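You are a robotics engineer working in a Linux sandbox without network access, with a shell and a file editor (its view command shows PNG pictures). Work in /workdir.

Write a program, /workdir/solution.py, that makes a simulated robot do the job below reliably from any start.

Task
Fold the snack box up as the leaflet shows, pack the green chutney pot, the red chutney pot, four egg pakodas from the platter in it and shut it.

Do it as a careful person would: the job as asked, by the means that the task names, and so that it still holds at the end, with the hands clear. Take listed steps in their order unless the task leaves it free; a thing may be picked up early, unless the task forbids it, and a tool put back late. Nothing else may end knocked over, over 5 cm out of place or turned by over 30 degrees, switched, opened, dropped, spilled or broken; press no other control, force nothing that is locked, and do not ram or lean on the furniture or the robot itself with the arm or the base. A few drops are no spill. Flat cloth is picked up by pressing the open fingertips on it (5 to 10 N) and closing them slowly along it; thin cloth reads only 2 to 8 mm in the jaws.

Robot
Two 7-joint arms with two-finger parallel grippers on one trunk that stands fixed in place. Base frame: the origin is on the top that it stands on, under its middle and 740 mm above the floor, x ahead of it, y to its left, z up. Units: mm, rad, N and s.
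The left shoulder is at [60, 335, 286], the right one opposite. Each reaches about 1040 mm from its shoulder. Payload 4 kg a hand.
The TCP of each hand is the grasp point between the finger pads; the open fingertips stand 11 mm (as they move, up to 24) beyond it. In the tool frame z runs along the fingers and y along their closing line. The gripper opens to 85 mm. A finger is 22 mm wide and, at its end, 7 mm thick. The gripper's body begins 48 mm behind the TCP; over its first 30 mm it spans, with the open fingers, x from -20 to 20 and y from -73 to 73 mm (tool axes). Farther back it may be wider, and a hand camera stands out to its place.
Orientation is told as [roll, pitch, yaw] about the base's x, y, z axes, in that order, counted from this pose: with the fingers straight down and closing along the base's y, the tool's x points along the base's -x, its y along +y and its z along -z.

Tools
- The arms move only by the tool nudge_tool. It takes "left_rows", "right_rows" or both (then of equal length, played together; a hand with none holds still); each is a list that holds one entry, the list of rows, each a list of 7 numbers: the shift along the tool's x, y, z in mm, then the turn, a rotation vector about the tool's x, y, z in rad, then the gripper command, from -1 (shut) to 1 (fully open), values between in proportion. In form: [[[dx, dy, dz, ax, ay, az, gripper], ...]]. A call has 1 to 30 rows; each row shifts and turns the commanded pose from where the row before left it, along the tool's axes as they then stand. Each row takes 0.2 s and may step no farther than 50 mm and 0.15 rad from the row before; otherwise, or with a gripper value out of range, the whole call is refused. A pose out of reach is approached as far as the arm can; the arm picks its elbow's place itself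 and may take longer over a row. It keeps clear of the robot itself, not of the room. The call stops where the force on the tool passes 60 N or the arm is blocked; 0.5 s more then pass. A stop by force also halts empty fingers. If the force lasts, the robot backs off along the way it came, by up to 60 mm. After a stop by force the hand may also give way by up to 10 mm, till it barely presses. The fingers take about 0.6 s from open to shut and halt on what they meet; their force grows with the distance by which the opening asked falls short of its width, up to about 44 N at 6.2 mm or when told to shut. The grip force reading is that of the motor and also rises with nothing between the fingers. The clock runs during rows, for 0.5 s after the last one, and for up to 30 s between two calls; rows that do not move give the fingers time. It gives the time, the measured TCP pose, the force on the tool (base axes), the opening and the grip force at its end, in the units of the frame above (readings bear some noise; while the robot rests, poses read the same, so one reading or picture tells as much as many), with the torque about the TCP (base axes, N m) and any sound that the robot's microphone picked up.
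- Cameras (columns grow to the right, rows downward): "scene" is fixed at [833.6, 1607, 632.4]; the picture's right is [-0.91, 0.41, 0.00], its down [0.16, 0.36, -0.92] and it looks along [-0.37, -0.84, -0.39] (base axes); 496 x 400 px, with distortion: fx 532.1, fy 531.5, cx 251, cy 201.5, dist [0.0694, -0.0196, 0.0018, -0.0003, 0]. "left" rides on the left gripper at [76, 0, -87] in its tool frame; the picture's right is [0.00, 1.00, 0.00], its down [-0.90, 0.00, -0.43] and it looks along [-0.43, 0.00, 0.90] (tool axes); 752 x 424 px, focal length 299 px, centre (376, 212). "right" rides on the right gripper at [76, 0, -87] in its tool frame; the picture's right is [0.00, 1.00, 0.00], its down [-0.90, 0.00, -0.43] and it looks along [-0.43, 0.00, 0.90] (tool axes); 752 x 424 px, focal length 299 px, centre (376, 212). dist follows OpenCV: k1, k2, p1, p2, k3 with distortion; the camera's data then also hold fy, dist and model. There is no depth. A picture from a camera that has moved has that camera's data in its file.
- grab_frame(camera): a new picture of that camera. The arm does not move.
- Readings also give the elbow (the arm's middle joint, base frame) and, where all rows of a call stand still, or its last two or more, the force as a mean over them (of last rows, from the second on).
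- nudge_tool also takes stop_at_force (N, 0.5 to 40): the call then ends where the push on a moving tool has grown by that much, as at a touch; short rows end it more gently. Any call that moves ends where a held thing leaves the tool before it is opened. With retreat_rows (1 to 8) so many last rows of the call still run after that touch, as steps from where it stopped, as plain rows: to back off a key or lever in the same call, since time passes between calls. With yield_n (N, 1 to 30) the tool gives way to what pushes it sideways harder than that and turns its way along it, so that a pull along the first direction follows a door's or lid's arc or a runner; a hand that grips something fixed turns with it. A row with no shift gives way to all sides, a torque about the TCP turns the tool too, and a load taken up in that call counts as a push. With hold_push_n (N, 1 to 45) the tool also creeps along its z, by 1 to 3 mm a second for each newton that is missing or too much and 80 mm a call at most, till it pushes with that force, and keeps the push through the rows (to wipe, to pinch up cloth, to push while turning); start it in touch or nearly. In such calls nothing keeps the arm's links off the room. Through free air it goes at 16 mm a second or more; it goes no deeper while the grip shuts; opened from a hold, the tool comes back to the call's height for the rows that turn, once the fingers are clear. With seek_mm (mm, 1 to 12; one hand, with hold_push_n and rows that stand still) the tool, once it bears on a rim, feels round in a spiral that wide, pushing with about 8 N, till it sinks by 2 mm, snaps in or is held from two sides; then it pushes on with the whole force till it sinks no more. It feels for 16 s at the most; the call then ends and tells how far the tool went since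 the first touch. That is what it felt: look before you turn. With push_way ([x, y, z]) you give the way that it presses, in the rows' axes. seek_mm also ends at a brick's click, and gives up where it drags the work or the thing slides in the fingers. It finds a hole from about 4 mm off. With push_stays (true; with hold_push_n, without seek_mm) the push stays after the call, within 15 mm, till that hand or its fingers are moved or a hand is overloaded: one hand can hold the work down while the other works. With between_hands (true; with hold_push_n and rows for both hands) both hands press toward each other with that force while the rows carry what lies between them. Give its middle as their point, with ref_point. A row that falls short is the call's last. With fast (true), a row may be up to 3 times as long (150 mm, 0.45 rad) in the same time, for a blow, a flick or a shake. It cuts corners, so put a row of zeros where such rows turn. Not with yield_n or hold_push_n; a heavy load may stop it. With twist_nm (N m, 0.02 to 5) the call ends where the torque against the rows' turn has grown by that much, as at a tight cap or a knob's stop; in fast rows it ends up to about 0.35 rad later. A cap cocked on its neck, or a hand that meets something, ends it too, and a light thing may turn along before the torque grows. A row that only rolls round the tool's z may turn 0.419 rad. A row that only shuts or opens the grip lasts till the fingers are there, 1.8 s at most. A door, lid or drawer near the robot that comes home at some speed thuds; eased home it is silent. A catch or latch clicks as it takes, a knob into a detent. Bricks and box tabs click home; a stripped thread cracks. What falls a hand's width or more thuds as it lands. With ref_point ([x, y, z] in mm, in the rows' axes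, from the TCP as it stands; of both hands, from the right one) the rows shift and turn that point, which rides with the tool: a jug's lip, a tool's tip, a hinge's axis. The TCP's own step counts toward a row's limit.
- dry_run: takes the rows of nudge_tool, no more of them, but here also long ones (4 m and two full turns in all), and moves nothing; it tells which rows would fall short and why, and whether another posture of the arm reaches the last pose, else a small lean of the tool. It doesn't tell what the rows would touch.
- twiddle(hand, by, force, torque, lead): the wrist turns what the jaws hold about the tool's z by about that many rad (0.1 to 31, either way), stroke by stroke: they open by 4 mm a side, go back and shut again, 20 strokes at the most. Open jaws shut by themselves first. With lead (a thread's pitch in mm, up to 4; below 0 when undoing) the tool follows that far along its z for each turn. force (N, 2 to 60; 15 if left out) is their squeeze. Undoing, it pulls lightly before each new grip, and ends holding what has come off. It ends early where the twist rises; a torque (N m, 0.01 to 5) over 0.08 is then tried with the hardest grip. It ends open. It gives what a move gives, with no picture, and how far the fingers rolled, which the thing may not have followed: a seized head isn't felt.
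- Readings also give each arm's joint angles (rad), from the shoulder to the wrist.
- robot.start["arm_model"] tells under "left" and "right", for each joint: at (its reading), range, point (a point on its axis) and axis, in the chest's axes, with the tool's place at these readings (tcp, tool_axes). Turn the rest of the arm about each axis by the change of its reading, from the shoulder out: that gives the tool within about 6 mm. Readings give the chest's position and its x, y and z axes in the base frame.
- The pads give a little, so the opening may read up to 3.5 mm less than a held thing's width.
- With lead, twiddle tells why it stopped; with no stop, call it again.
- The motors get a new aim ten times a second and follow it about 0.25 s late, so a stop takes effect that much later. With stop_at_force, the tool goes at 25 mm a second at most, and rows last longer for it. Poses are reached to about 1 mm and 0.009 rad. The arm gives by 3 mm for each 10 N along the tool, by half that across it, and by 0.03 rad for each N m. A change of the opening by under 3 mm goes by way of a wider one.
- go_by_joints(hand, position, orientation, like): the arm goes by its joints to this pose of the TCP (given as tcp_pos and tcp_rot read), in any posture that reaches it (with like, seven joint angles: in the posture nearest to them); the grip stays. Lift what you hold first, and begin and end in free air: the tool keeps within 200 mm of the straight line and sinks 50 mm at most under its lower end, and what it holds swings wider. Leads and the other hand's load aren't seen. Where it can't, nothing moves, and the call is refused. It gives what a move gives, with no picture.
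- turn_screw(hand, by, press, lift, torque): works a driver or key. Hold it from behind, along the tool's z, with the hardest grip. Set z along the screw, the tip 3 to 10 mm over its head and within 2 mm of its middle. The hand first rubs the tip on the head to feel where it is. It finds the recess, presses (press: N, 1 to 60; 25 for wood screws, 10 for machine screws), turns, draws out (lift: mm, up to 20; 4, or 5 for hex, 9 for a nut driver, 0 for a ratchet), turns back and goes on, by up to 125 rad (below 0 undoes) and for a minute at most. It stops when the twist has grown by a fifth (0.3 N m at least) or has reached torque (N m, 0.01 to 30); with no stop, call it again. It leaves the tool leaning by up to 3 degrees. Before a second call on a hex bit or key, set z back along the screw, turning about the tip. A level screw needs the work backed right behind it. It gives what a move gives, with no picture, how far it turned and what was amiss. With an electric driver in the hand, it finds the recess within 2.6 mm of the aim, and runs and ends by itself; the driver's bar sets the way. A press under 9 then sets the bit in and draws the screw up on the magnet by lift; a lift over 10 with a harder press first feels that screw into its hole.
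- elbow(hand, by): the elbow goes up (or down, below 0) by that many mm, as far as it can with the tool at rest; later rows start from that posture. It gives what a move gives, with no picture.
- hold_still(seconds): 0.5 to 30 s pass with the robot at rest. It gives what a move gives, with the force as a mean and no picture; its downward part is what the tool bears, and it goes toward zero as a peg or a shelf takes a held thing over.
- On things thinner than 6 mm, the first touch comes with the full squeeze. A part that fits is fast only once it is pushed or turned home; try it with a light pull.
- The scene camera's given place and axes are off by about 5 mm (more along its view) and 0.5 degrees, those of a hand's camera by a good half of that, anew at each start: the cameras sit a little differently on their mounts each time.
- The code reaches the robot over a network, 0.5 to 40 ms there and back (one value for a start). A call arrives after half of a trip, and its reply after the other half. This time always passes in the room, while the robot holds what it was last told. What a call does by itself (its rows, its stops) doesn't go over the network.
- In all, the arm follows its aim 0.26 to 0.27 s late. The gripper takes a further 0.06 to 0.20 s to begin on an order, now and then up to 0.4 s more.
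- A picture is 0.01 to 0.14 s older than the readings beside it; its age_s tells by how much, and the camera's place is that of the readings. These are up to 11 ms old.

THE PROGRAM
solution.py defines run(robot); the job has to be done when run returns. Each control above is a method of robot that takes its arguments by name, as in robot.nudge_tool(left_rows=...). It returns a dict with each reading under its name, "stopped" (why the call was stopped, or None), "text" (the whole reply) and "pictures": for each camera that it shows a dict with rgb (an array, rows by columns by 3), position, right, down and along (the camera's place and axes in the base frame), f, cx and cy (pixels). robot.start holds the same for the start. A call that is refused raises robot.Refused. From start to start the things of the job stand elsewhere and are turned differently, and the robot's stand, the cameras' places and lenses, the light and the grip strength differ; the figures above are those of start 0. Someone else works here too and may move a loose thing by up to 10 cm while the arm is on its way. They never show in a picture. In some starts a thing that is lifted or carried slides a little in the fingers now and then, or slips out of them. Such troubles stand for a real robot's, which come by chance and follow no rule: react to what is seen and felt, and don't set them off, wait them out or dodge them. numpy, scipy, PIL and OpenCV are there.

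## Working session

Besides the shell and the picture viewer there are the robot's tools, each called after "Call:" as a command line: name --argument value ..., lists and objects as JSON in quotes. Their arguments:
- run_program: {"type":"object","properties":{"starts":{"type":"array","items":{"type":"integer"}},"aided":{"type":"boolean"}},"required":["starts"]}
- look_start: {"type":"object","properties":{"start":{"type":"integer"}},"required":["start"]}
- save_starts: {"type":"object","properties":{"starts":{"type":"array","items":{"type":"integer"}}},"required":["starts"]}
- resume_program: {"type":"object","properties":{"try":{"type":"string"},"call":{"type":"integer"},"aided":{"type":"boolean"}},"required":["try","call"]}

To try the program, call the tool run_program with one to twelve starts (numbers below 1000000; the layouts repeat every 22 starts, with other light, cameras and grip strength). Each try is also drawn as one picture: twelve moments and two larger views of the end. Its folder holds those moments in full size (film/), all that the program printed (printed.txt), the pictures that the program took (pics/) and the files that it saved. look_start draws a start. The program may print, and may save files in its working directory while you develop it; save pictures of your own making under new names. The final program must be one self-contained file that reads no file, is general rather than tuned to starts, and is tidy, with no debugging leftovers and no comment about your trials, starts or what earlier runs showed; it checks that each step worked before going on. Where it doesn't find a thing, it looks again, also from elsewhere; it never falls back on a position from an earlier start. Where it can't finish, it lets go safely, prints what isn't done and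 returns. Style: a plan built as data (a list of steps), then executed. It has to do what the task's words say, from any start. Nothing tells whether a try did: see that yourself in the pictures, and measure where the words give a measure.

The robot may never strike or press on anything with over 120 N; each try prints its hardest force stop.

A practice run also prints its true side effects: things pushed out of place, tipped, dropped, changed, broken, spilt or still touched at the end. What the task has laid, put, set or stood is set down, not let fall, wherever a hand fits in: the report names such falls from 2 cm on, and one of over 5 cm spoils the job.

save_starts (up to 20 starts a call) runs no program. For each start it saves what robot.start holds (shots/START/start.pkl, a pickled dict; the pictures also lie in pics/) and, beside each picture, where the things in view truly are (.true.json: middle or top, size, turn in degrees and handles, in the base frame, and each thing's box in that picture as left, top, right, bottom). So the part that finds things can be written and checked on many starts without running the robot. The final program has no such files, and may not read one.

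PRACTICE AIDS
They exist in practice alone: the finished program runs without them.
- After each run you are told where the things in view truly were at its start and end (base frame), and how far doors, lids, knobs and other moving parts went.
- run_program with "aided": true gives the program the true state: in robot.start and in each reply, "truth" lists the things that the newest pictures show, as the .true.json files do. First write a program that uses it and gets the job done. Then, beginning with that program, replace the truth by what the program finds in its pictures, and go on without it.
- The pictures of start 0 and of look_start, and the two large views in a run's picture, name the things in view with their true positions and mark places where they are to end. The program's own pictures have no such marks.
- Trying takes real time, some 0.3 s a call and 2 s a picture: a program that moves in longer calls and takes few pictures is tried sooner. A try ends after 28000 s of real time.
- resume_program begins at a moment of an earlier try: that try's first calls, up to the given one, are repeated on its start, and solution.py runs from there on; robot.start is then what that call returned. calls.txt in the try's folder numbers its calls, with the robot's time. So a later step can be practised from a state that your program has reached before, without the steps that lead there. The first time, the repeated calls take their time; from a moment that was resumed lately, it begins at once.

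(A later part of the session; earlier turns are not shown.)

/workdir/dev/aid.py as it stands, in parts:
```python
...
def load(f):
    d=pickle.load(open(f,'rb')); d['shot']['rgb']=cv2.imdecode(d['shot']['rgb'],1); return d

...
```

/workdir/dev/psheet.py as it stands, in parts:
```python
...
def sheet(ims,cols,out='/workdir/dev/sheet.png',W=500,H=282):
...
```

```bash
cd /workdir; dev/lg 074_start12 380 393 110; ls runs/074_start12 | grep -E '^p(38|39)' | tr '\n' ' '; dev/lg 074_start15 498 512 110;  ls runs/074_start15 | grep -E '^p(49|50|51)' | tr '\n' ' '
```

```text
#380 t656 n5 | L -92,281,169 F0,0,0 w30 g0 de39 
#382 t658 n4 | L -35,178,90 F0,0,2 w64 g0 de30 
#384 t659 n4 | L -34,194,25 F1,1,4 w68 g2 de32 
#385 t665 n4 | L -34,193,21 F-0,-1,6 w47 g5 de31 
#386 t671 n4 | L -34,192,21 F0,-2,6 w43 g4 de30 
#387 t677 n4 | L -34,193,20 F-0,-0,6 w40 g3 de30 
#388 t684 n4 | L -34,192,19 F1,-0,5 w35 g2 de33 
#389 t684 n4 | L -36,192,15 F0,1,-0 w26 g0 de32 LT1l
#390 t687 n4 | L -34,193,16 F-0,0,1 w25 g0 de31 
#391 t688 n2 | L -33,192,72 F-0,-1,1 w25 g0 de32 
#392 t688 n1 | R -114,-260,176 F1,0,-0 w50 g0 de14 
#393 t690 n5 | L -9,52,243 F0,0,-0 w25 g0 de71 
p381_left.pkl p383_left.pkl p395_left.pkl p396_scene.pkl p398_left.pkl #498 t907 n4 | L -94,168,173 F-1,-0,0 w18 g0 de33 
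#499 t908 n2 | L -137,233,168 F1,1,-0 w18 g0 de54 
#501 t910 n3 | L -236,304,93 F-1,-0,0 w64 g0 de64 
#502 t912 elbo0 | L -236,304,94 F0,-0,-1 w64 g0 de40  left hand OOR: row 1
#504 t914 n4 | L -237,305,22 F0,0,-1 w64 g0 de45 
#505 t916 n4 | L -236,305,17 F0,0,0 w42 g0 de40 
#506 t918 n4 | L -236,305,17 F-1,1,-0 w38 g0 de43 
#507 t919 n4 | L -236,305,16 F-0,-0,-1 w34 g0 de45 
#508 t921 n4 | L -236,305,16 F-1,0,-0 w31 g0 de45 
#509 t922 n4 | L -236,305,15 F0,-0,1 w24 g0 de45 
#510 t923 n2 | L -237,304,72 F1,-1,-0 w24 g0 de40 
#511 t924 n1 | R 361,16,175 F-0,1,-0 w51 g0 de10 
#512 t926 n5 | L -95,160,152 F1,-1,0 w24 g0 de26 
p496_left.pkl p497_scene.pkl p500_left.pkl p503_left.pkl p515_left.pkl p516_scene.pkl 
```

```bash
cd /workdir; cat dev/psheet.py | head -20 | cut -c1-200; python - <<'E'
exec(open('/workdir/dev/aid.py').read())
exec(open('/workdir/dev/psheet.py').read().split("if __name__")[0].split('\n',1)[1]) if False else None
ims=[]
for run,ns in (('074_start12',(381,383,398)),('074_start15',(500,503,518))):
    for n in ns:
        fs=glob.glob(f'runs/{run}/p{n}_*.pkl')
        if not fs: fs=sorted(f for f in glob.glob(f'runs/{run}/p*_left.pkl') if int(os.path.basename(f)[1:4])>=n)[:1]
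        d=load(fs[0]); print(fs[0][9:],[(x['name'][:5],np.round(x['centre']).tolist()) for x in d['truth'] if 'chutney' in x['name']])
        ims.append(cv2.resize(d['shot']['rgb'][:,:,::-1],(500,282)))
cv2.imwrite('dev/sheet.png',np.vstack([np.hstack(ims[:3]),np.hstack(ims[3:])]))
E
```

```text
import sys
exec(open('/workdir/dev/aid.py').read())
def sheet(ims,cols,out='/workdir/dev/sheet.png',W=500,H=282):
    o=[]
    for t,a in ims:
        a=np.clip(a,0,255).astype(np.uint8)
        if a.ndim==2: a=np.dstack([a]*3)
        if a.shape[1]==496: a=a[60:340]
        a=cv2.resize(a[...,::-1],(W,H),interpolation=cv2.INTER_AREA).copy(); cv2.putText(a,t,(3,14),0,0.45,(0,0,255),1); o.append(a)
    while len(o)%cols: o.append(o[0]*0)
    cv2.imwrite(out,np.vstack([np.hstack(o[i:i+cols]) for i in range(0,len(o),cols)]))
if __name__=='__main__':
    ims=[]
    for n in sys.argv[2:]:
        f=glob.glob(f'/workdir/runs/{sys.argv[1]}/p{int(n):03d}_*.pkl')[0]; d=load(f); ims.append((os.path.basename(f)[:-4]+' '+d['tag'],d['shot']['rgb']))
    sheet(ims,3)
start12/p381_left.pkl [('green', [511.0, 537.0, 26.0]), ('red c', [444.0, 577.0, 26.0])]
start12/p383_left.pkl [('green', [513.0, 572.0, 26.0]), ('red c', [444.0, 577.0, 26.0])]
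start12/p398_left.pkl [('green', [497.0, 583.0, 32.0]), ('red c', [444.0, 577.0, 26.0])]
start15/p500_left.pkl [('green', [705.0, 455.0, 26.0]), ('red c', [663.0, 389.0, 26.0])]
start15/p503_left.pkl [('green', [705.0, 455.0, 26.0]), ('red c', [663.0, 389.0, 26.0])]
start15/p520_left.pkl [('green', [674.0, 447.0, 32.0]), ('red c', [663.0, 389.0, 26.0])]
```

View /workdir/dev/sheet.png

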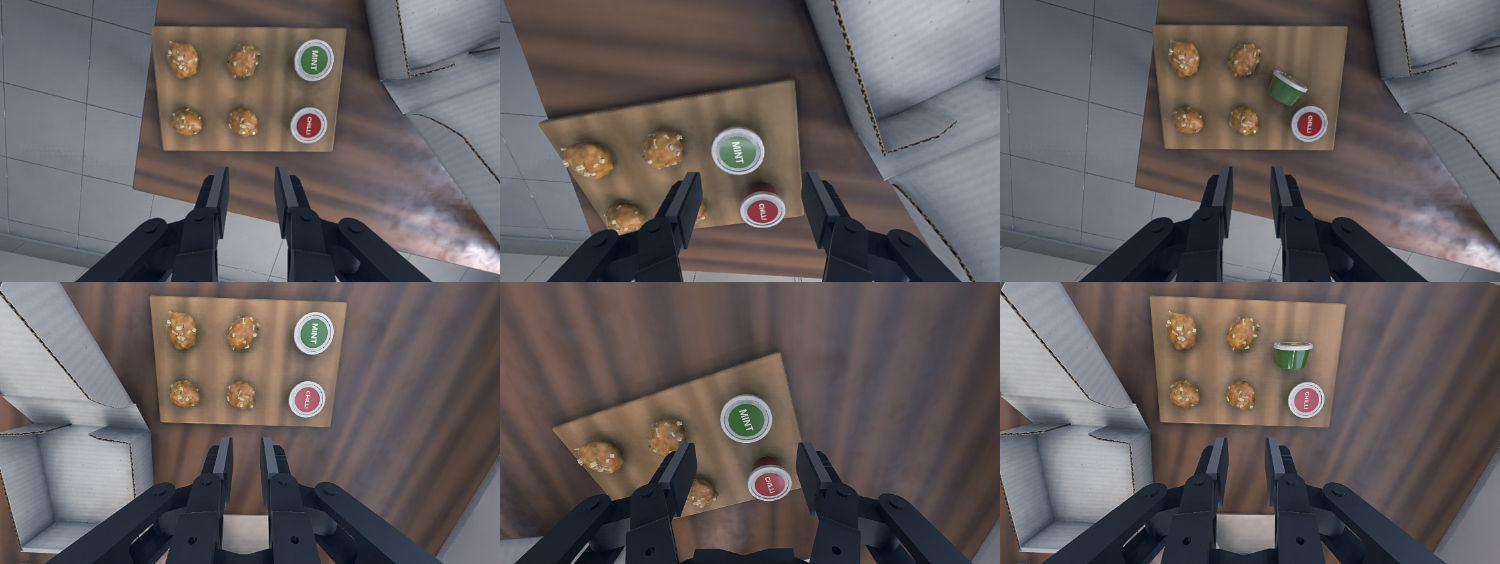

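```bash
cd /workdir; ls; wc -l dev/parts/*.py; ls runs | tail -15; cat /tmp/ed.py
```

```text
dev
pics
runs
shots
solution.py
start0
   361 dev/parts/a_model.py
   372 dev/parts/b_strokes.py
   304 dev/parts/c_motion.py
   121 dev/parts/d_slide.py
   563 dev/parts/e_sight.py
   146 dev/parts/f_steps.py
   517 dev/parts/g_job.py
  2384 total
071_start5
071_start7
071_start9
072_start11
073_start11
074_start1
074_start10
074_start12
074_start15
074_start16
074_start17
074_start18
074_start26
074_start6
074_start9
def sub(f,a,b,n=1):
    s=open(f).read(); assert s.count(a)>=1,(f,a); open(f,'w').write(s.replace(a,b,n))
A='dev/parts/a_model.py'; B='dev/parts/b_strokes.py'; C='dev/parts/c_motion.py'; D='dev/parts/d_slide.py'; E='dev/parts/e_sight.py'; F='dev/parts/f_steps.py'; G='dev/parts/g_job.py'; AID='dev/aid.py'
```

```bash
cd /workdir; cat dev/parts/g_job.py
```

```text
# ---------------------------------------------------------------- the job

CARRY_HEIGHT = 70.0     # how high the food is lifted on its way
FOOD_OPENING = 64.0
ATTEMPTS = 5


def hovering(tool, opening, rise=0.0):
    """The pose at least some way straight above, with the fingertips over the walls."""
    tip = tool[2, 3] + fingertip(opening) * tool[2, 2] - tip_reach(tool[:3, :3], UP, opening)
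    return shifted(tool, max(rise, HOVER - tip) * UP)


def displacement(first, second):
    """How far the corners of the box's floor lie apart at two places."""
    corners = PANELS['floor'].outline
    return np.linalg.norm(carry(first, corners) - carry(second, corners), axis=1).max()


class Job:
    def __init__(self, robot):
        self.arms = Arms(robot)
        self.eyes = Eyes(robot, self.arms)
        self.rng = np.random.default_rng(0)
        self.room = self.box = None
        self.angles, self.packed = {}, []
        self.todo = [list(steps) for steps in PLAN]
        self.failures = 0

    # ---- getting about

    def travel(self, goals, openings=None, carrying=None):
        """Takes hands to their goals through free air; plans anew if the robot keeps them from a pose on the way."""
        arms = self.arms
        openings = arms.opening | (openings or {})
        widest = {hand: max(openings[hand], arms.opening[hand]) for hand in HANDS}
        for attempt in range(3):
            arms.settle()
            starts = {hand: arms.tool(hand) for hand in HANDS}
            free = [hand for hand in HANDS
                    if hand in goals or starts[hand][2, 3] > HOVER - 12 and hand not in arms.pressing]
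            route = Route(self.room, self.box, self.angles, widest, free, carrying).plan(starts, goals, self.rng)
            pace = {} if carrying or attempt else {'stride': 75, 'swing': 0.3, 'fast': True}
            stopped = arms.play(route, openings, carrying=bool(carrying), **pace)
            if not stopped:
                return
            if stopped != OUT_OF_REACH:
                break
            for hand in route:
                arms.mind_elbow(hand)
        raise Trouble(f'the arm stopped: {stopped}')

    def let_go(self):
        """Lifts a hand that holds the box down."""
        arms = self.arms
        for hand, seat in list(arms.pressing.items()):
            del arms.pressing[hand]
            goal = shifted(hovering(seat, arms.opening[hand], 14), 8 * UP)
            for path in ([shifted(seat, 14 * UP), goal], [goal]):
                arms.settle()
                if arms.tool(hand)[2, 3] < goal[2, 3] - 8:
                    arms.follow({hand: path})

    def back_off(self):
        """Opens fingers that pinch something and lifts both hands off the work."""
        arms = self.arms
        for hand in (hand for hand in HANDS if hand not in arms.pressing):
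            arms.settle()
            if arms.width(hand) > 1.2 and arms.squeeze(hand) > 4:
                arms.play({hand: [arms.aim[hand]] * 4}, {hand: min(max(34, arms.width(hand) + 12), FULL_OPENING)})
            arms.play({hand: [hovering(arms.aim[hand], arms.opening[hand], 15)]})
        self.let_go()

    def make_way(self, worker, tools, target=None):
        """A goal for the idle hand, if it would be in the way of the other one at these poses, or in its view of a
        target."""
        arms, idle = self.arms, other(worker)
        bodies = self.room.freedom(worker, tools, hand_spheres(FULL_OPENING))[1].reshape(-1, 3)
        radii = np.tile(BODY_RADII, len(tools))
        if target is not None:
            bodies = np.vstack([bodies, np.linspace((tools[0] @ CAMERA_POSE)[:3, 3], target, 4)[1:]])
            radii = np.r_[radii, 70, 130, 170]
        azimuths = azimuth_of(self.box[:3, 3] - SHOULDER[idle]) + np.arange(-100, 101, 10)
        spots = np.array([arms.tool(idle)] + [
            pose(SHOULDER[idle] * [1, 1, 0] + reach * level(azimuth) + height * UP, tool_axes(-UP, level(azimuth + roll)))
            for azimuth, reach, height, roll in product(azimuths, range(220, 630, 80), (180, 260, 340), (-70, 0, 70))])
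        free, body = self.room.freedom(idle, spots, hand_spheres(arms.opening[idle]))
        apart = sphere_gap(body, BODY_RADII, bodies, radii)
        apart = np.minimum(apart, card_gap(carry(np.linalg.inv(self.box), body), BODY_RADII, self.angles) + 15)
        if apart[0] > 25 and spots[0, 2, 3] > 110:
            return {}
        passing = sphere_gap(self.underway(idle, spots), BODY_RADII, self.underway(worker, tools[:1]), BODY_RADII).min(0)
        inside = np.minimum(self.room.on_table(spots[:, None, :3, 3]) + 150, -self.room.depth(spots[:, :3, 3]))
        scores = (np.minimum(np.minimum(apart - 25, inside), 15) + 5 * np.minimum(free - 12, 0)
                  + 0.5 * np.minimum(passing, 0) - 2 * self.effort(idle, spots))
        return {idle: spots[1 + scores[1:].argmax()]}

    def underway(self, hand, goals):
        """The spheres of an arm at some moments of its plain way to each of the goals."""
        postures = np.linspace(posture_for(hand, self.arms.tool(hand)[None])[0], posture_for(hand, goals)[0], 6)[1:-1]
        return self.room.freedom(hand, tool_for(hand, postures), hand_spheres(self.arms.opening[hand]))[1]

    # ---- looking

    def go_and_view(self, points, unlike=(), hands=HANDS, distances=(280, 350)):
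        """Takes a hand to where its camera sees some points well, and gives the picture. Views like those of the
        pictures in unlike count for less."""
        arms, options = self.arms, []
        self.let_go()
        for hand in hands:
            tools, costs = viewpoints(hand, points.mean(0), distances)
            free, body = self.room.freedom(hand, tools, hand_spheres(FULL_OPENING))
            free = np.minimum(free, card_gap(carry(np.linalg.inv(self.box), body), BODY_RADII, self.angles) - 10)
            scores = (30 * share_in_view(tools, points, arms.opening[hand]) - costs + 0.3 * np.minimum(free, 12)
                      - travel_time(hand, arms.tool(hand), tools))
            for picture in unlike:
                scores -= 3 * ((tools @ CAMERA_POSE)[:, :3, 0] @ picture.place[:3, 0] + 1) ** 2
            ranks = np.flatnonzero(free > 2)[np.argsort(-scores[free > 2])]
            options += [(scores[rank] - 3 * count, hand, tools[rank]) for count, rank in enumerate(ranks[:24:8])]
        for _, hand, tool in sorted(options, key=lambda option: -option[0]):
            try:
                self.travel({hand: tool, **self.make_way(hand, tool[None], points.mean(0))})
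                return self.eyes.take(hand)
            except NoWay:
                continue
        raise Trouble('no hand can get a view of the work')

    def inspect(self, guesses=(), panels=()):
        """Looks at the box from above, to find its place and how its panels stand; gives the last picture. The
        angles are like one of some guesses, but for some panels."""
        shown = {'floor'}.union(*(family(name) | {PANELS[name].parent} for name in panels or ['left wall', 'right wall']))
        pictures = []
        for attempt in range(ATTEMPTS):
            points = carry(self.box, card_points(self.angles, sorted(shown), 45))
            pictures.append(self.go_and_view(points, pictures, distances=(400, 470) if attempt % 2 else (280, 350)))
            scene = self.eyes.take('scene')
            for views in ([pictures[-1], scene], [*pictures[-2:], scene])[:attempt + 1]:
                found = find_box(views, self.room, self.box, guesses or [self.angles], panels)
                if found:
                    self.box, self.angles = found
                    self.room = track_room(scene, self.room, self.box, self.angles)
                    return pictures[-1]
            self.box = track_box([pictures[-1], scene], self.room, self.box, self.angles)
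        raise Trouble('the box is not to be seen')

    def glance(self, hands):
        """Makes sure from where the hands hover that the box has not been moved."""
        before = self.box
        self.box = track_box([self.eyes.take(camera) for camera in (*hands, 'scene')], self.room, before, self.angles)
        if displacement(before, self.box) > 12:
            raise Trouble('the box is not where it was')

    # ---- getting ready

    def survey(self, pictures):
        """Finds the blank, the leaflet, the platter and the table; the hands look about if that takes more."""
        arms = self.arms
        for swing in (0, 40, -80, 40):
            if swing:
                arms.follow({hand: [arms.aim[hand] @ pose([0, 0, 0], turn(UP, swing))] for hand in HANDS})
                pictures = pictures + [self.eyes.take(camera) for camera in HANDS]
            found = survey(pictures)
            if found:
                self.box, self.room = found
                return
        raise Trouble('the blank, the platter and the leaflet are not all to be seen')

    def stand_up(self, hand):
        """Brings an arm that is not in the posture that the planning assumes into it, over the work."""
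        arms, start = self.arms, self.arms.tool(hand)
        height = LEAFLET[2] + 70
        arms.settle()
        arms.play({hand: [shifted(start, (height - start[2, 3]) * UP - 57 * self.room.leaflet[:3, 1])]})
        azimuth = azimuth_of(self.box[:3, 3] - SHOULDER[hand])
        for rise, reach, short in product((0, 50), (500, 570), (5, 12, 22)):
            way = level(azimuth + np.sign(SHOULDER[hand][1]) * short)
            spot = SHOULDER[hand] * [1, 1, 0] + reach * way + (height + rise) * UP
            with suppress(arms.robot.Refused):
                return arms.take_posture(hand, pose(spot, tool_axes(-UP, way)))
        raise Trouble(f'the {hand} arm finds no way to the work')

    def calibrate(self, hand):
        """Learns how a hand's camera sits on its mount, from views of the blank that differ in their turn; gives
        the pictures."""
        pictures = []
        for distances in ((380, 450), (200, 260), (200, 260)):
            points = carry(self.box, card_points(self.angles, step=45))
            pictures.append(self.go_and_view(points, pictures, [hand], distances))
            found = find_box(pictures[-1:], self.room, self.box, [{}], [])
            if found:
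                self.box = found[0]
            else:
                self.survey([self.eyes.first['scene'], self.eyes.take('scene'), *pictures])
        place = calibrate(pictures, self.room, self.box, 10)
        if place is None:
            raise Trouble(f'the {hand} camera does not see the blank well')
        self.box = place
        return pictures

    def get_ready(self):
        """Finds the things roughly, then calibrates the cameras on the blank and finds the things well."""
        pictures = list(self.eyes.first.values())
        self.survey(pictures + [self.eyes.take(camera) for camera in self.eyes.first if self.failures])
        for hand in HANDS:
            if ELBOW_SWIVEL[hand] and not self.failures or self.arms.astray(hand):
                self.stand_up(hand)
        for hand in HANDS:
            pictures += self.calibrate(hand)
        scenes = [pictures[0], self.eyes.take('scene')]
        if calibrate(scenes, self.room, self.box, 0.01) is None:
            calibrate(scenes[1:], self.room, self.box, 0.01)
        self.room = find_room(pictures + scenes[1:], self.box, self.room.leaflet, 0) or self.room

    # ---- sliding the box

    def slide(self, hand, grip, places, opening):
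        """Leads the box through some places by a pinched wall, or with the fingertips pressing on its floor."""
        arms, pinching = self.arms, opening == PINCH_OPENING
        goals = {hand: hovering(self.box @ grip[0], opening), **self.make_way(hand, places[::3] @ grip[1])}
        self.travel(goals, {hand: opening})
        self.glance([hand])
        arms.follow({hand: self.box @ grip[[0, 1, 1]]})
        if pinching:
            arms.grip(hand, 0)
            if not 1 < arms.width(hand) < 14:
                raise Trouble('the fingers have missed the wall')
        try:
            arms.follow({hand: shifted(places, (1.5 if pinching else -5) * UP) @ grip[1]}, carrying=pinching)
        finally:
            self.box = flat_pose(*flat_place(arms.tool(hand) @ np.linalg.inv(grip[1])))
        arms.follow({hand: self.box @ grip[[1, 1, 1, 1, 0]]}, {hand: [0, 18, 18, 18, 18] if pinching else opening})

    def move_box(self):
        """Slides the box to where the hands have room for the steps that are due, and for the next ones too."""
        angles, later = self.angles, []
        for before, steps in zip(self.todo, self.todo[1:]):
            for step in before:
                angles = step.after(angles)
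            if len(later) < 5 and (isinstance(before[0], Fold) or isinstance(steps[0], Fold)):
                later += [self.stroke_for(step, angles) for step in steps]
        slides = Slides(self.room, self.box, self.angles, 18 if self.packed else 26)
        node = slides.best_for([self.stroke_for(step, self.angles) for step in self.todo[0]], later)
        if node is None:
            raise Trouble('there is no place for the box where the hands have room')
        for leg in slides.legs_to(node):
            self.slide(*leg, slides.grips.openings[0])
            self.inspect()

    def stroke_for(self, step, angles):
        if isinstance(step, Fold):
            return step.maker(step.panel, angles)
        spots = carry(self.room.platter, np.array(list(product((-40, 40), (-80, 80), [25]))))
        tools = np.array([[pose(spot, leaning(lean, azimuth, level(azimuth + 90))) for spot in spots]
                          for lean, azimuth in product((0, 20), range(0, 360, 30))])
        bare = replace(self.room, platter_height=-99)
        reach = {hand: bare.freedom(hand, tools, hand_spheres(FOOD_OPENING))[0].max(0).min() for hand in HANDS}
        return Stroke(packing_choices(SLOTS), hands=[hand for hand in HANDS if reach[hand] >= min(0, max(reach.values()))])

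    def room_for(self, step):
        """Whether the hands have room for a step here, and how well."""
        pick = self.stroke_for(step, self.angles).best(self.room, self.box, self.effort)
        return (pick.room > 0, pick.score) if pick else (False, -np.inf)

    # ---- strokes

    def effort(self, hand, tools):
        """What it costs to get to some poses. After a failure, chance has a say, so that other stances get a try."""
        return 1.5 * travel_time(hand, self.arms.tool(hand), tools) + self.rng.uniform(0, 2 * self.failures, len(tools))

    def hold_down(self, hand, seat, force):
        arms = self.arms
        arms.settle()
        arms.follow({hand: [shifted(seat, rise * UP) for rise in (12, 4, -2)]})
        arms.pressing[hand] = seat
        arms.press(hand, force)
        if arms.force(hand)[2] < 0.6 * force:
            raise Trouble('the holding hand finds nothing to press on')

    def begin(self, stroke):
        """Takes the hands to a stroke and holds the box down; gives the working hand and both hands' paths."""
        pick = stroke.best(self.room, self.box, self.effort)
        if pick is None or pick.room < -6:
            raise Trouble('the hands have no room there')
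        worker, holder = pick.hand, other(pick.hand)
        paths = {worker: stroke.work.paths[pick.work], holder: stroke.hold.paths[pick.hold]}
        openings = {worker: stroke.work.openings[0], holder: stroke.hold.openings[0]}
        self.travel({hand: hovering(self.box @ paths[hand][0], openings[hand]) for hand in HANDS}, openings)
        self.glance([holder, worker])
        if stroke.force:
            self.hold_down(holder, self.box @ paths[holder][0], stroke.force)
        return worker, self.box @ paths[worker], self.box @ paths[holder]

    def perform(self, stroke):
        """Plays a stroke up to its peak, lets the crease set there and plays the rest."""
        (hand, path, _), openings = self.begin(stroke), stroke.work.openings
        start = 0 if stroke.strut is None else BEARING
        if start:
            self.arms.follow({hand: path[:start]})
            shift = self.arms.bear_on(hand, self.box[:3, :3] @ unit(stroke.strut), np.linalg.norm(stroke.strut))
            path[start:, :3, 3] += np.interp(np.arange(len(path) - start), [8, 14], [1, 0])[:, None] * shift
        self.arms.follow({hand: path[start:stroke.peak]}, {hand: openings[start:stroke.peak]})
        if not openings.any():
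            self.push_home(hand)
        if stroke.dwell:
            self.arms.wait(stroke.dwell)
        self.arms.follow({hand: path[stroke.peak:]}, {hand: openings[stroke.peak:]})

    def push_home(self, hand):
        """Makes up for the arm's give, till the fingertip stands where it was sent."""
        arms, tip = self.arms, fingertip(0) * UP[None]
        wanted = carry(arms.aim[hand], tip)[0]
        for _ in range(5):
            missing = wanted - carry(arms.tool(hand), tip)[0]
            if np.linalg.norm(missing) < 1.8 or np.linalg.norm(arms.force(hand)) > 26:
                break
            arms.follow({hand: [shifted(arms.aim[hand], min(1.3 * np.linalg.norm(missing), 6) * unit(missing))]})

    def lock(self, stroke):
        """Rolls the inner wall down and presses on its top, while the fingers that pinch it draw it into its slots."""
        arms = self.arms
        fork, path, holds = self.begin(stroke)
        presser = other(fork)
        arms.heard.clear()
        arms.follow({fork: path}, {fork: stroke.work.openings})
        self.let_go()
        self.travel({presser: shifted(holds[-1], 22 * UP)})
        self.hold_down(presser, holds[-1], 36)
        for opening, depth in ((6, 0), (6, 4), (6, 8), (13, 3), (5, 3), (5, 8), (13, 3), (0, 3), (13, 3)):
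            if arms.heard.count('click') < 2:
                arms.follow({fork: [shifted(path[-1], -depth * UP)] * 3}, {fork: opening})
        arms.grip(fork, 34)
        self.let_go()
        arms.follow({fork: [shifted(path[-1], rise * UP) for rise in (20, 66)]})

    def shut(self, stroke):
        """Leads the lid over and presses it home; the other hand holds the box, then tucks the flap in."""
        arms = self.arms
        pusher, path, tucks = self.begin(stroke)
        tucker, touch = other(pusher), stroke.peak - len(TUCKING) + 1
        if stroke.force:
            arms.follow({pusher: path[:stroke.handover]})
            del arms.pressing[tucker]
            arms.settle()
            arms.follow({tucker: [shifted(arms.tool(tucker), 24 * UP)]})
            arms.settle()
        arms.follow({pusher: path[stroke.handover:touch + 1], tucker: tucks[stroke.handover:touch + 1]}, stride=15)
        self.tuck(pusher, path[touch], tucks[touch], tucks[touch + 1])
        arms.follow({pusher: path[touch + 2:stroke.peak - 1], tucker: tucks[touch + 2:stroke.peak - 1]}, stride=10)
        if arms.force(pusher)[2] > 6.5 and self.failures < 2:
            arms.follow({pusher: path[[touch + 1]]})
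            raise Trouble('the flap has not gone in')
        arms.follow({pusher: path[[stroke.peak - 1]]})
        arms.wait(stroke.dwell)
        arms.follow({pusher: path[stroke.peak:]})

    def tuck(self, pusher, bearing, start, end):
        """Pushes the flap's edge in. It sticks to the fingers and so lifts the lid; the hand on the lid gives way,
        but bears on it enough to keep the box from sliding."""
        arms, lid = self.arms, TUCKING[0][0]
        origin, inward = lid_point(89, lid, 118)
        for tool in np.linspace(start, end, 13)[1:]:
            push = -arms.force(pusher) @ self.box[:3, :3] @ inward
            lid -= 0.25 * max(push - 4, 0)
            shift = self.box[:3, :3] @ (lid_point(89, lid, 118)[0] - origin)
            arms.follow({pusher: [shifted(bearing, shift)], other(pusher): [tool]})

    def fold(self, step):
        getattr(self, step.action)(self.stroke_for(step, self.angles))
        outcomes, self.angles = step.outcomes(self.angles), step.after(self.angles)
        self.inspect(outcomes, step.watched())
        if not step.done(self.angles):
            raise Trouble(f'the {step.panel} stands at {self.angles[step.panel]:.0f} degrees')

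    # ---- the food

    def piece_at(self, picture, kind, spot, reach):
        """The foot of a piece of some kind that shows within reach of a spot, or None."""
        return next((foot for what, foot in find_food(picture, self.room, self.box, spot, reach + 40, False)
                     if what == kind and np.linalg.norm((foot - spot)[:2]) < reach), None)

    def is_packed(self, picture, step):
        return self.piece_at(picture, step.kind, carry(self.box, SLOTS)[step.slot], 18) is not None

    def look_for(self, kind):
        """Where a piece of a kind stands that is not yet packed, and where the other pieces stand."""
        pictures = []
        for attempt in range(ATTEMPTS):
            points = carry(self.room.platter, np.array(list(product((-1, 0, 1), (-1, 0, 1), [1]))) * PLATTER)
            if attempt:
                points = np.linspace(points, carry(self.box, SLOTS[[0, 1, 2, 3, 4, 5, 0, 1, 2]]), 4)[attempt]
            pictures.append(self.go_and_view(points, pictures, distances=(420, 490) if attempt else (280, 350)))
            self.room = track_room(pictures[-1], self.room, self.box, self.angles)
            pieces = find_food(pictures[-1], self.room, self.box, points.mean(0), 300, True)
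            stowed = carry(self.box, SLOTS[self.packed])
            for index, (what, foot) in enumerate(pieces):
                if what == kind and (np.linalg.norm(stowed - foot, axis=1) > 20).all():
                    return foot, np.array([spot for _, spot in pieces[:index] + pieces[index + 1:]]).reshape(-1, 3)
        raise Trouble(f'no {kind} piece is to be seen')

    def food_grips(self, foot, neighbours, slot):
        """The hand, and its poses for taking a piece of food and for setting it down at a slot in the box."""
        ways, options = packing_choices(SLOTS[[slot]]), []
        bare = replace(self.room, platter_height=-99)
        stands = np.array([pose(foot, turn(UP, azimuth)) @ pose(-SLOTS[slot]) for azimuth in range(0, 360, 10)])
        puts, takes = self.box @ ways.keys, stands @ ways.keys
        for hand in HANDS:
            free, body = bare.freedom(hand, takes, hand_spheres(FOOD_OPENING))
            free = np.minimum(free, card_gap(carry(np.linalg.inv(self.box), body), BODY_RADII, self.angles) + 8)
            if len(neighbours):
                free = np.minimum(free, sphere_gap(body[..., :10, :], HAND_RADII[:10], neighbours + 13 * UP, 14))
            free = np.minimum(np.minimum(free, bare.freedom(hand, puts, ways.spheres)[0]), 15)
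            scores = (free + 3 * np.minimum(free, 0) - ways.costs[:, None] - travel_time(hand, puts, takes)
                      - travel_time(hand, self.arms.tool(hand), takes))
            way, stand = np.unravel_index(scores.argmax(), scores.shape)
            options.append((scores.max(), free[way, stand], hand, takes[way, stand], puts[way, 0]))
        _, free, hand, take, put = max(options, key=lambda option: option[0])
        if free < -8:
            raise Trouble('the food is out of reach')
        return hand, take, put

    def pack(self, step):
        arms = self.arms
        foot, neighbours = self.look_for(step.kind)
        hand, take, put = self.food_grips(foot, neighbours, step.slot)
        self.travel({hand: shifted(take, CARRY_HEIGHT * UP), **self.make_way(hand, np.array([take, put]))},
                    {hand: FOOD_OPENING})
        seen = self.piece_at(self.eyes.take(hand), step.kind, foot, 14)
        if seen is None:
            raise Trouble('the food is not where it was')
        take = shifted(take, seen - foot)
        arms.follow({hand: [shifted(take, rise * UP) for rise in (45, 20, 0, 0)]})
        arms.grasp(hand)
        try:
            arms.follow({hand: [shifted(take, rise * UP) for rise in (8, 30, CARRY_HEIGHT)]}, carrying=True)
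            self.travel({hand: shifted(put, CARRY_HEIGHT * UP)}, carrying=hand)
            put = np.linalg.inv(self.box) @ put
            self.glance([hand])
            arms.set_down(hand, self.box @ put)
        except Trouble:
            self.put_back(hand, take)
            raise
        if not self.is_packed(self.eyes.take(hand), step):
            raise Trouble('the food does not show at its place in the box')

    def put_back(self, hand, take):
        """Sets a piece that is still in the fingers down where it was taken, or else right below."""
        arms = self.arms
        if arms.holds_food(hand):
            try:
                self.travel({hand: shifted(take, CARRY_HEIGHT * UP)}, carrying=hand)
            except Trouble:
                take = shifted(arms.tool(hand), (FOOD_HEIGHT / 2 - arms.tool(hand)[2, 3]) * UP)
            arms.set_down(hand, take, arms.tool(hand)[2, 3] - take[2, 3])

    # ---- the whole of it

    def next_step(self):
        """The due step that is easiest here. The box is moved first if a step does not fit, and as early as can be,
        since it gets about less easily with each panel that stands up."""
        steps = self.todo[0]
        fits = [self.room_for(step) for step in steps]
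        if not (all if steps in PLAN else any)(fit for fit, _ in fits):
            self.move_box()
            fits = [self.room_for(step) for step in steps]
        return steps[fits.index(max(fits))]

    def tick_off(self, step):
        self.failures = 0
        if isinstance(step, Pack):
            self.packed.append(step.slot)
        self.todo[0].remove(step)
        if not self.todo[0]:
            self.todo.pop(0)

    def recover(self, step):
        """Gets clear after a failure and takes stock; tells whether the step has worked after all."""
        self.back_off()
        for hand in HANDS:
            self.arms.mind_elbow(hand)
            if self.arms.astray(hand):
                self.stand_up(hand)
        if isinstance(step, Fold):
            self.inspect(step.outcomes(self.angles), step.watched())
            return step.done(self.angles)
        picture = self.inspect()
        return step is not None and self.is_packed(picture, step)

    def work(self):
        step, ready = None, False
        while self.todo:
            try:
                if not ready:
                    self.get_ready()
                    ready, self.failures = True, 0
                if not (self.failures and self.recover(step)):
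                    step = None
                    step = self.next_step()
                    (self.fold if isinstance(step, Fold) else self.pack)(step)
                self.tick_off(step)
            except Trouble as trouble:
                print(f'{step.title if step else "get set"}: {trouble}')
                self.failures += 1
                if self.failures > ATTEMPTS:
                    raise Trouble('too many attempts have failed') from trouble


def run(robot):
    job = Job(robot)
    try:
        job.work()
        print('The box is folded, packed and shut.')
    except (Trouble, robot.Refused) as trouble:
        with suppress(Trouble, robot.Refused):
            job.back_off()
        print(f'Stopped, since {trouble}. Not done:', '; '.join(step.title for steps in job.todo for step in steps))
```

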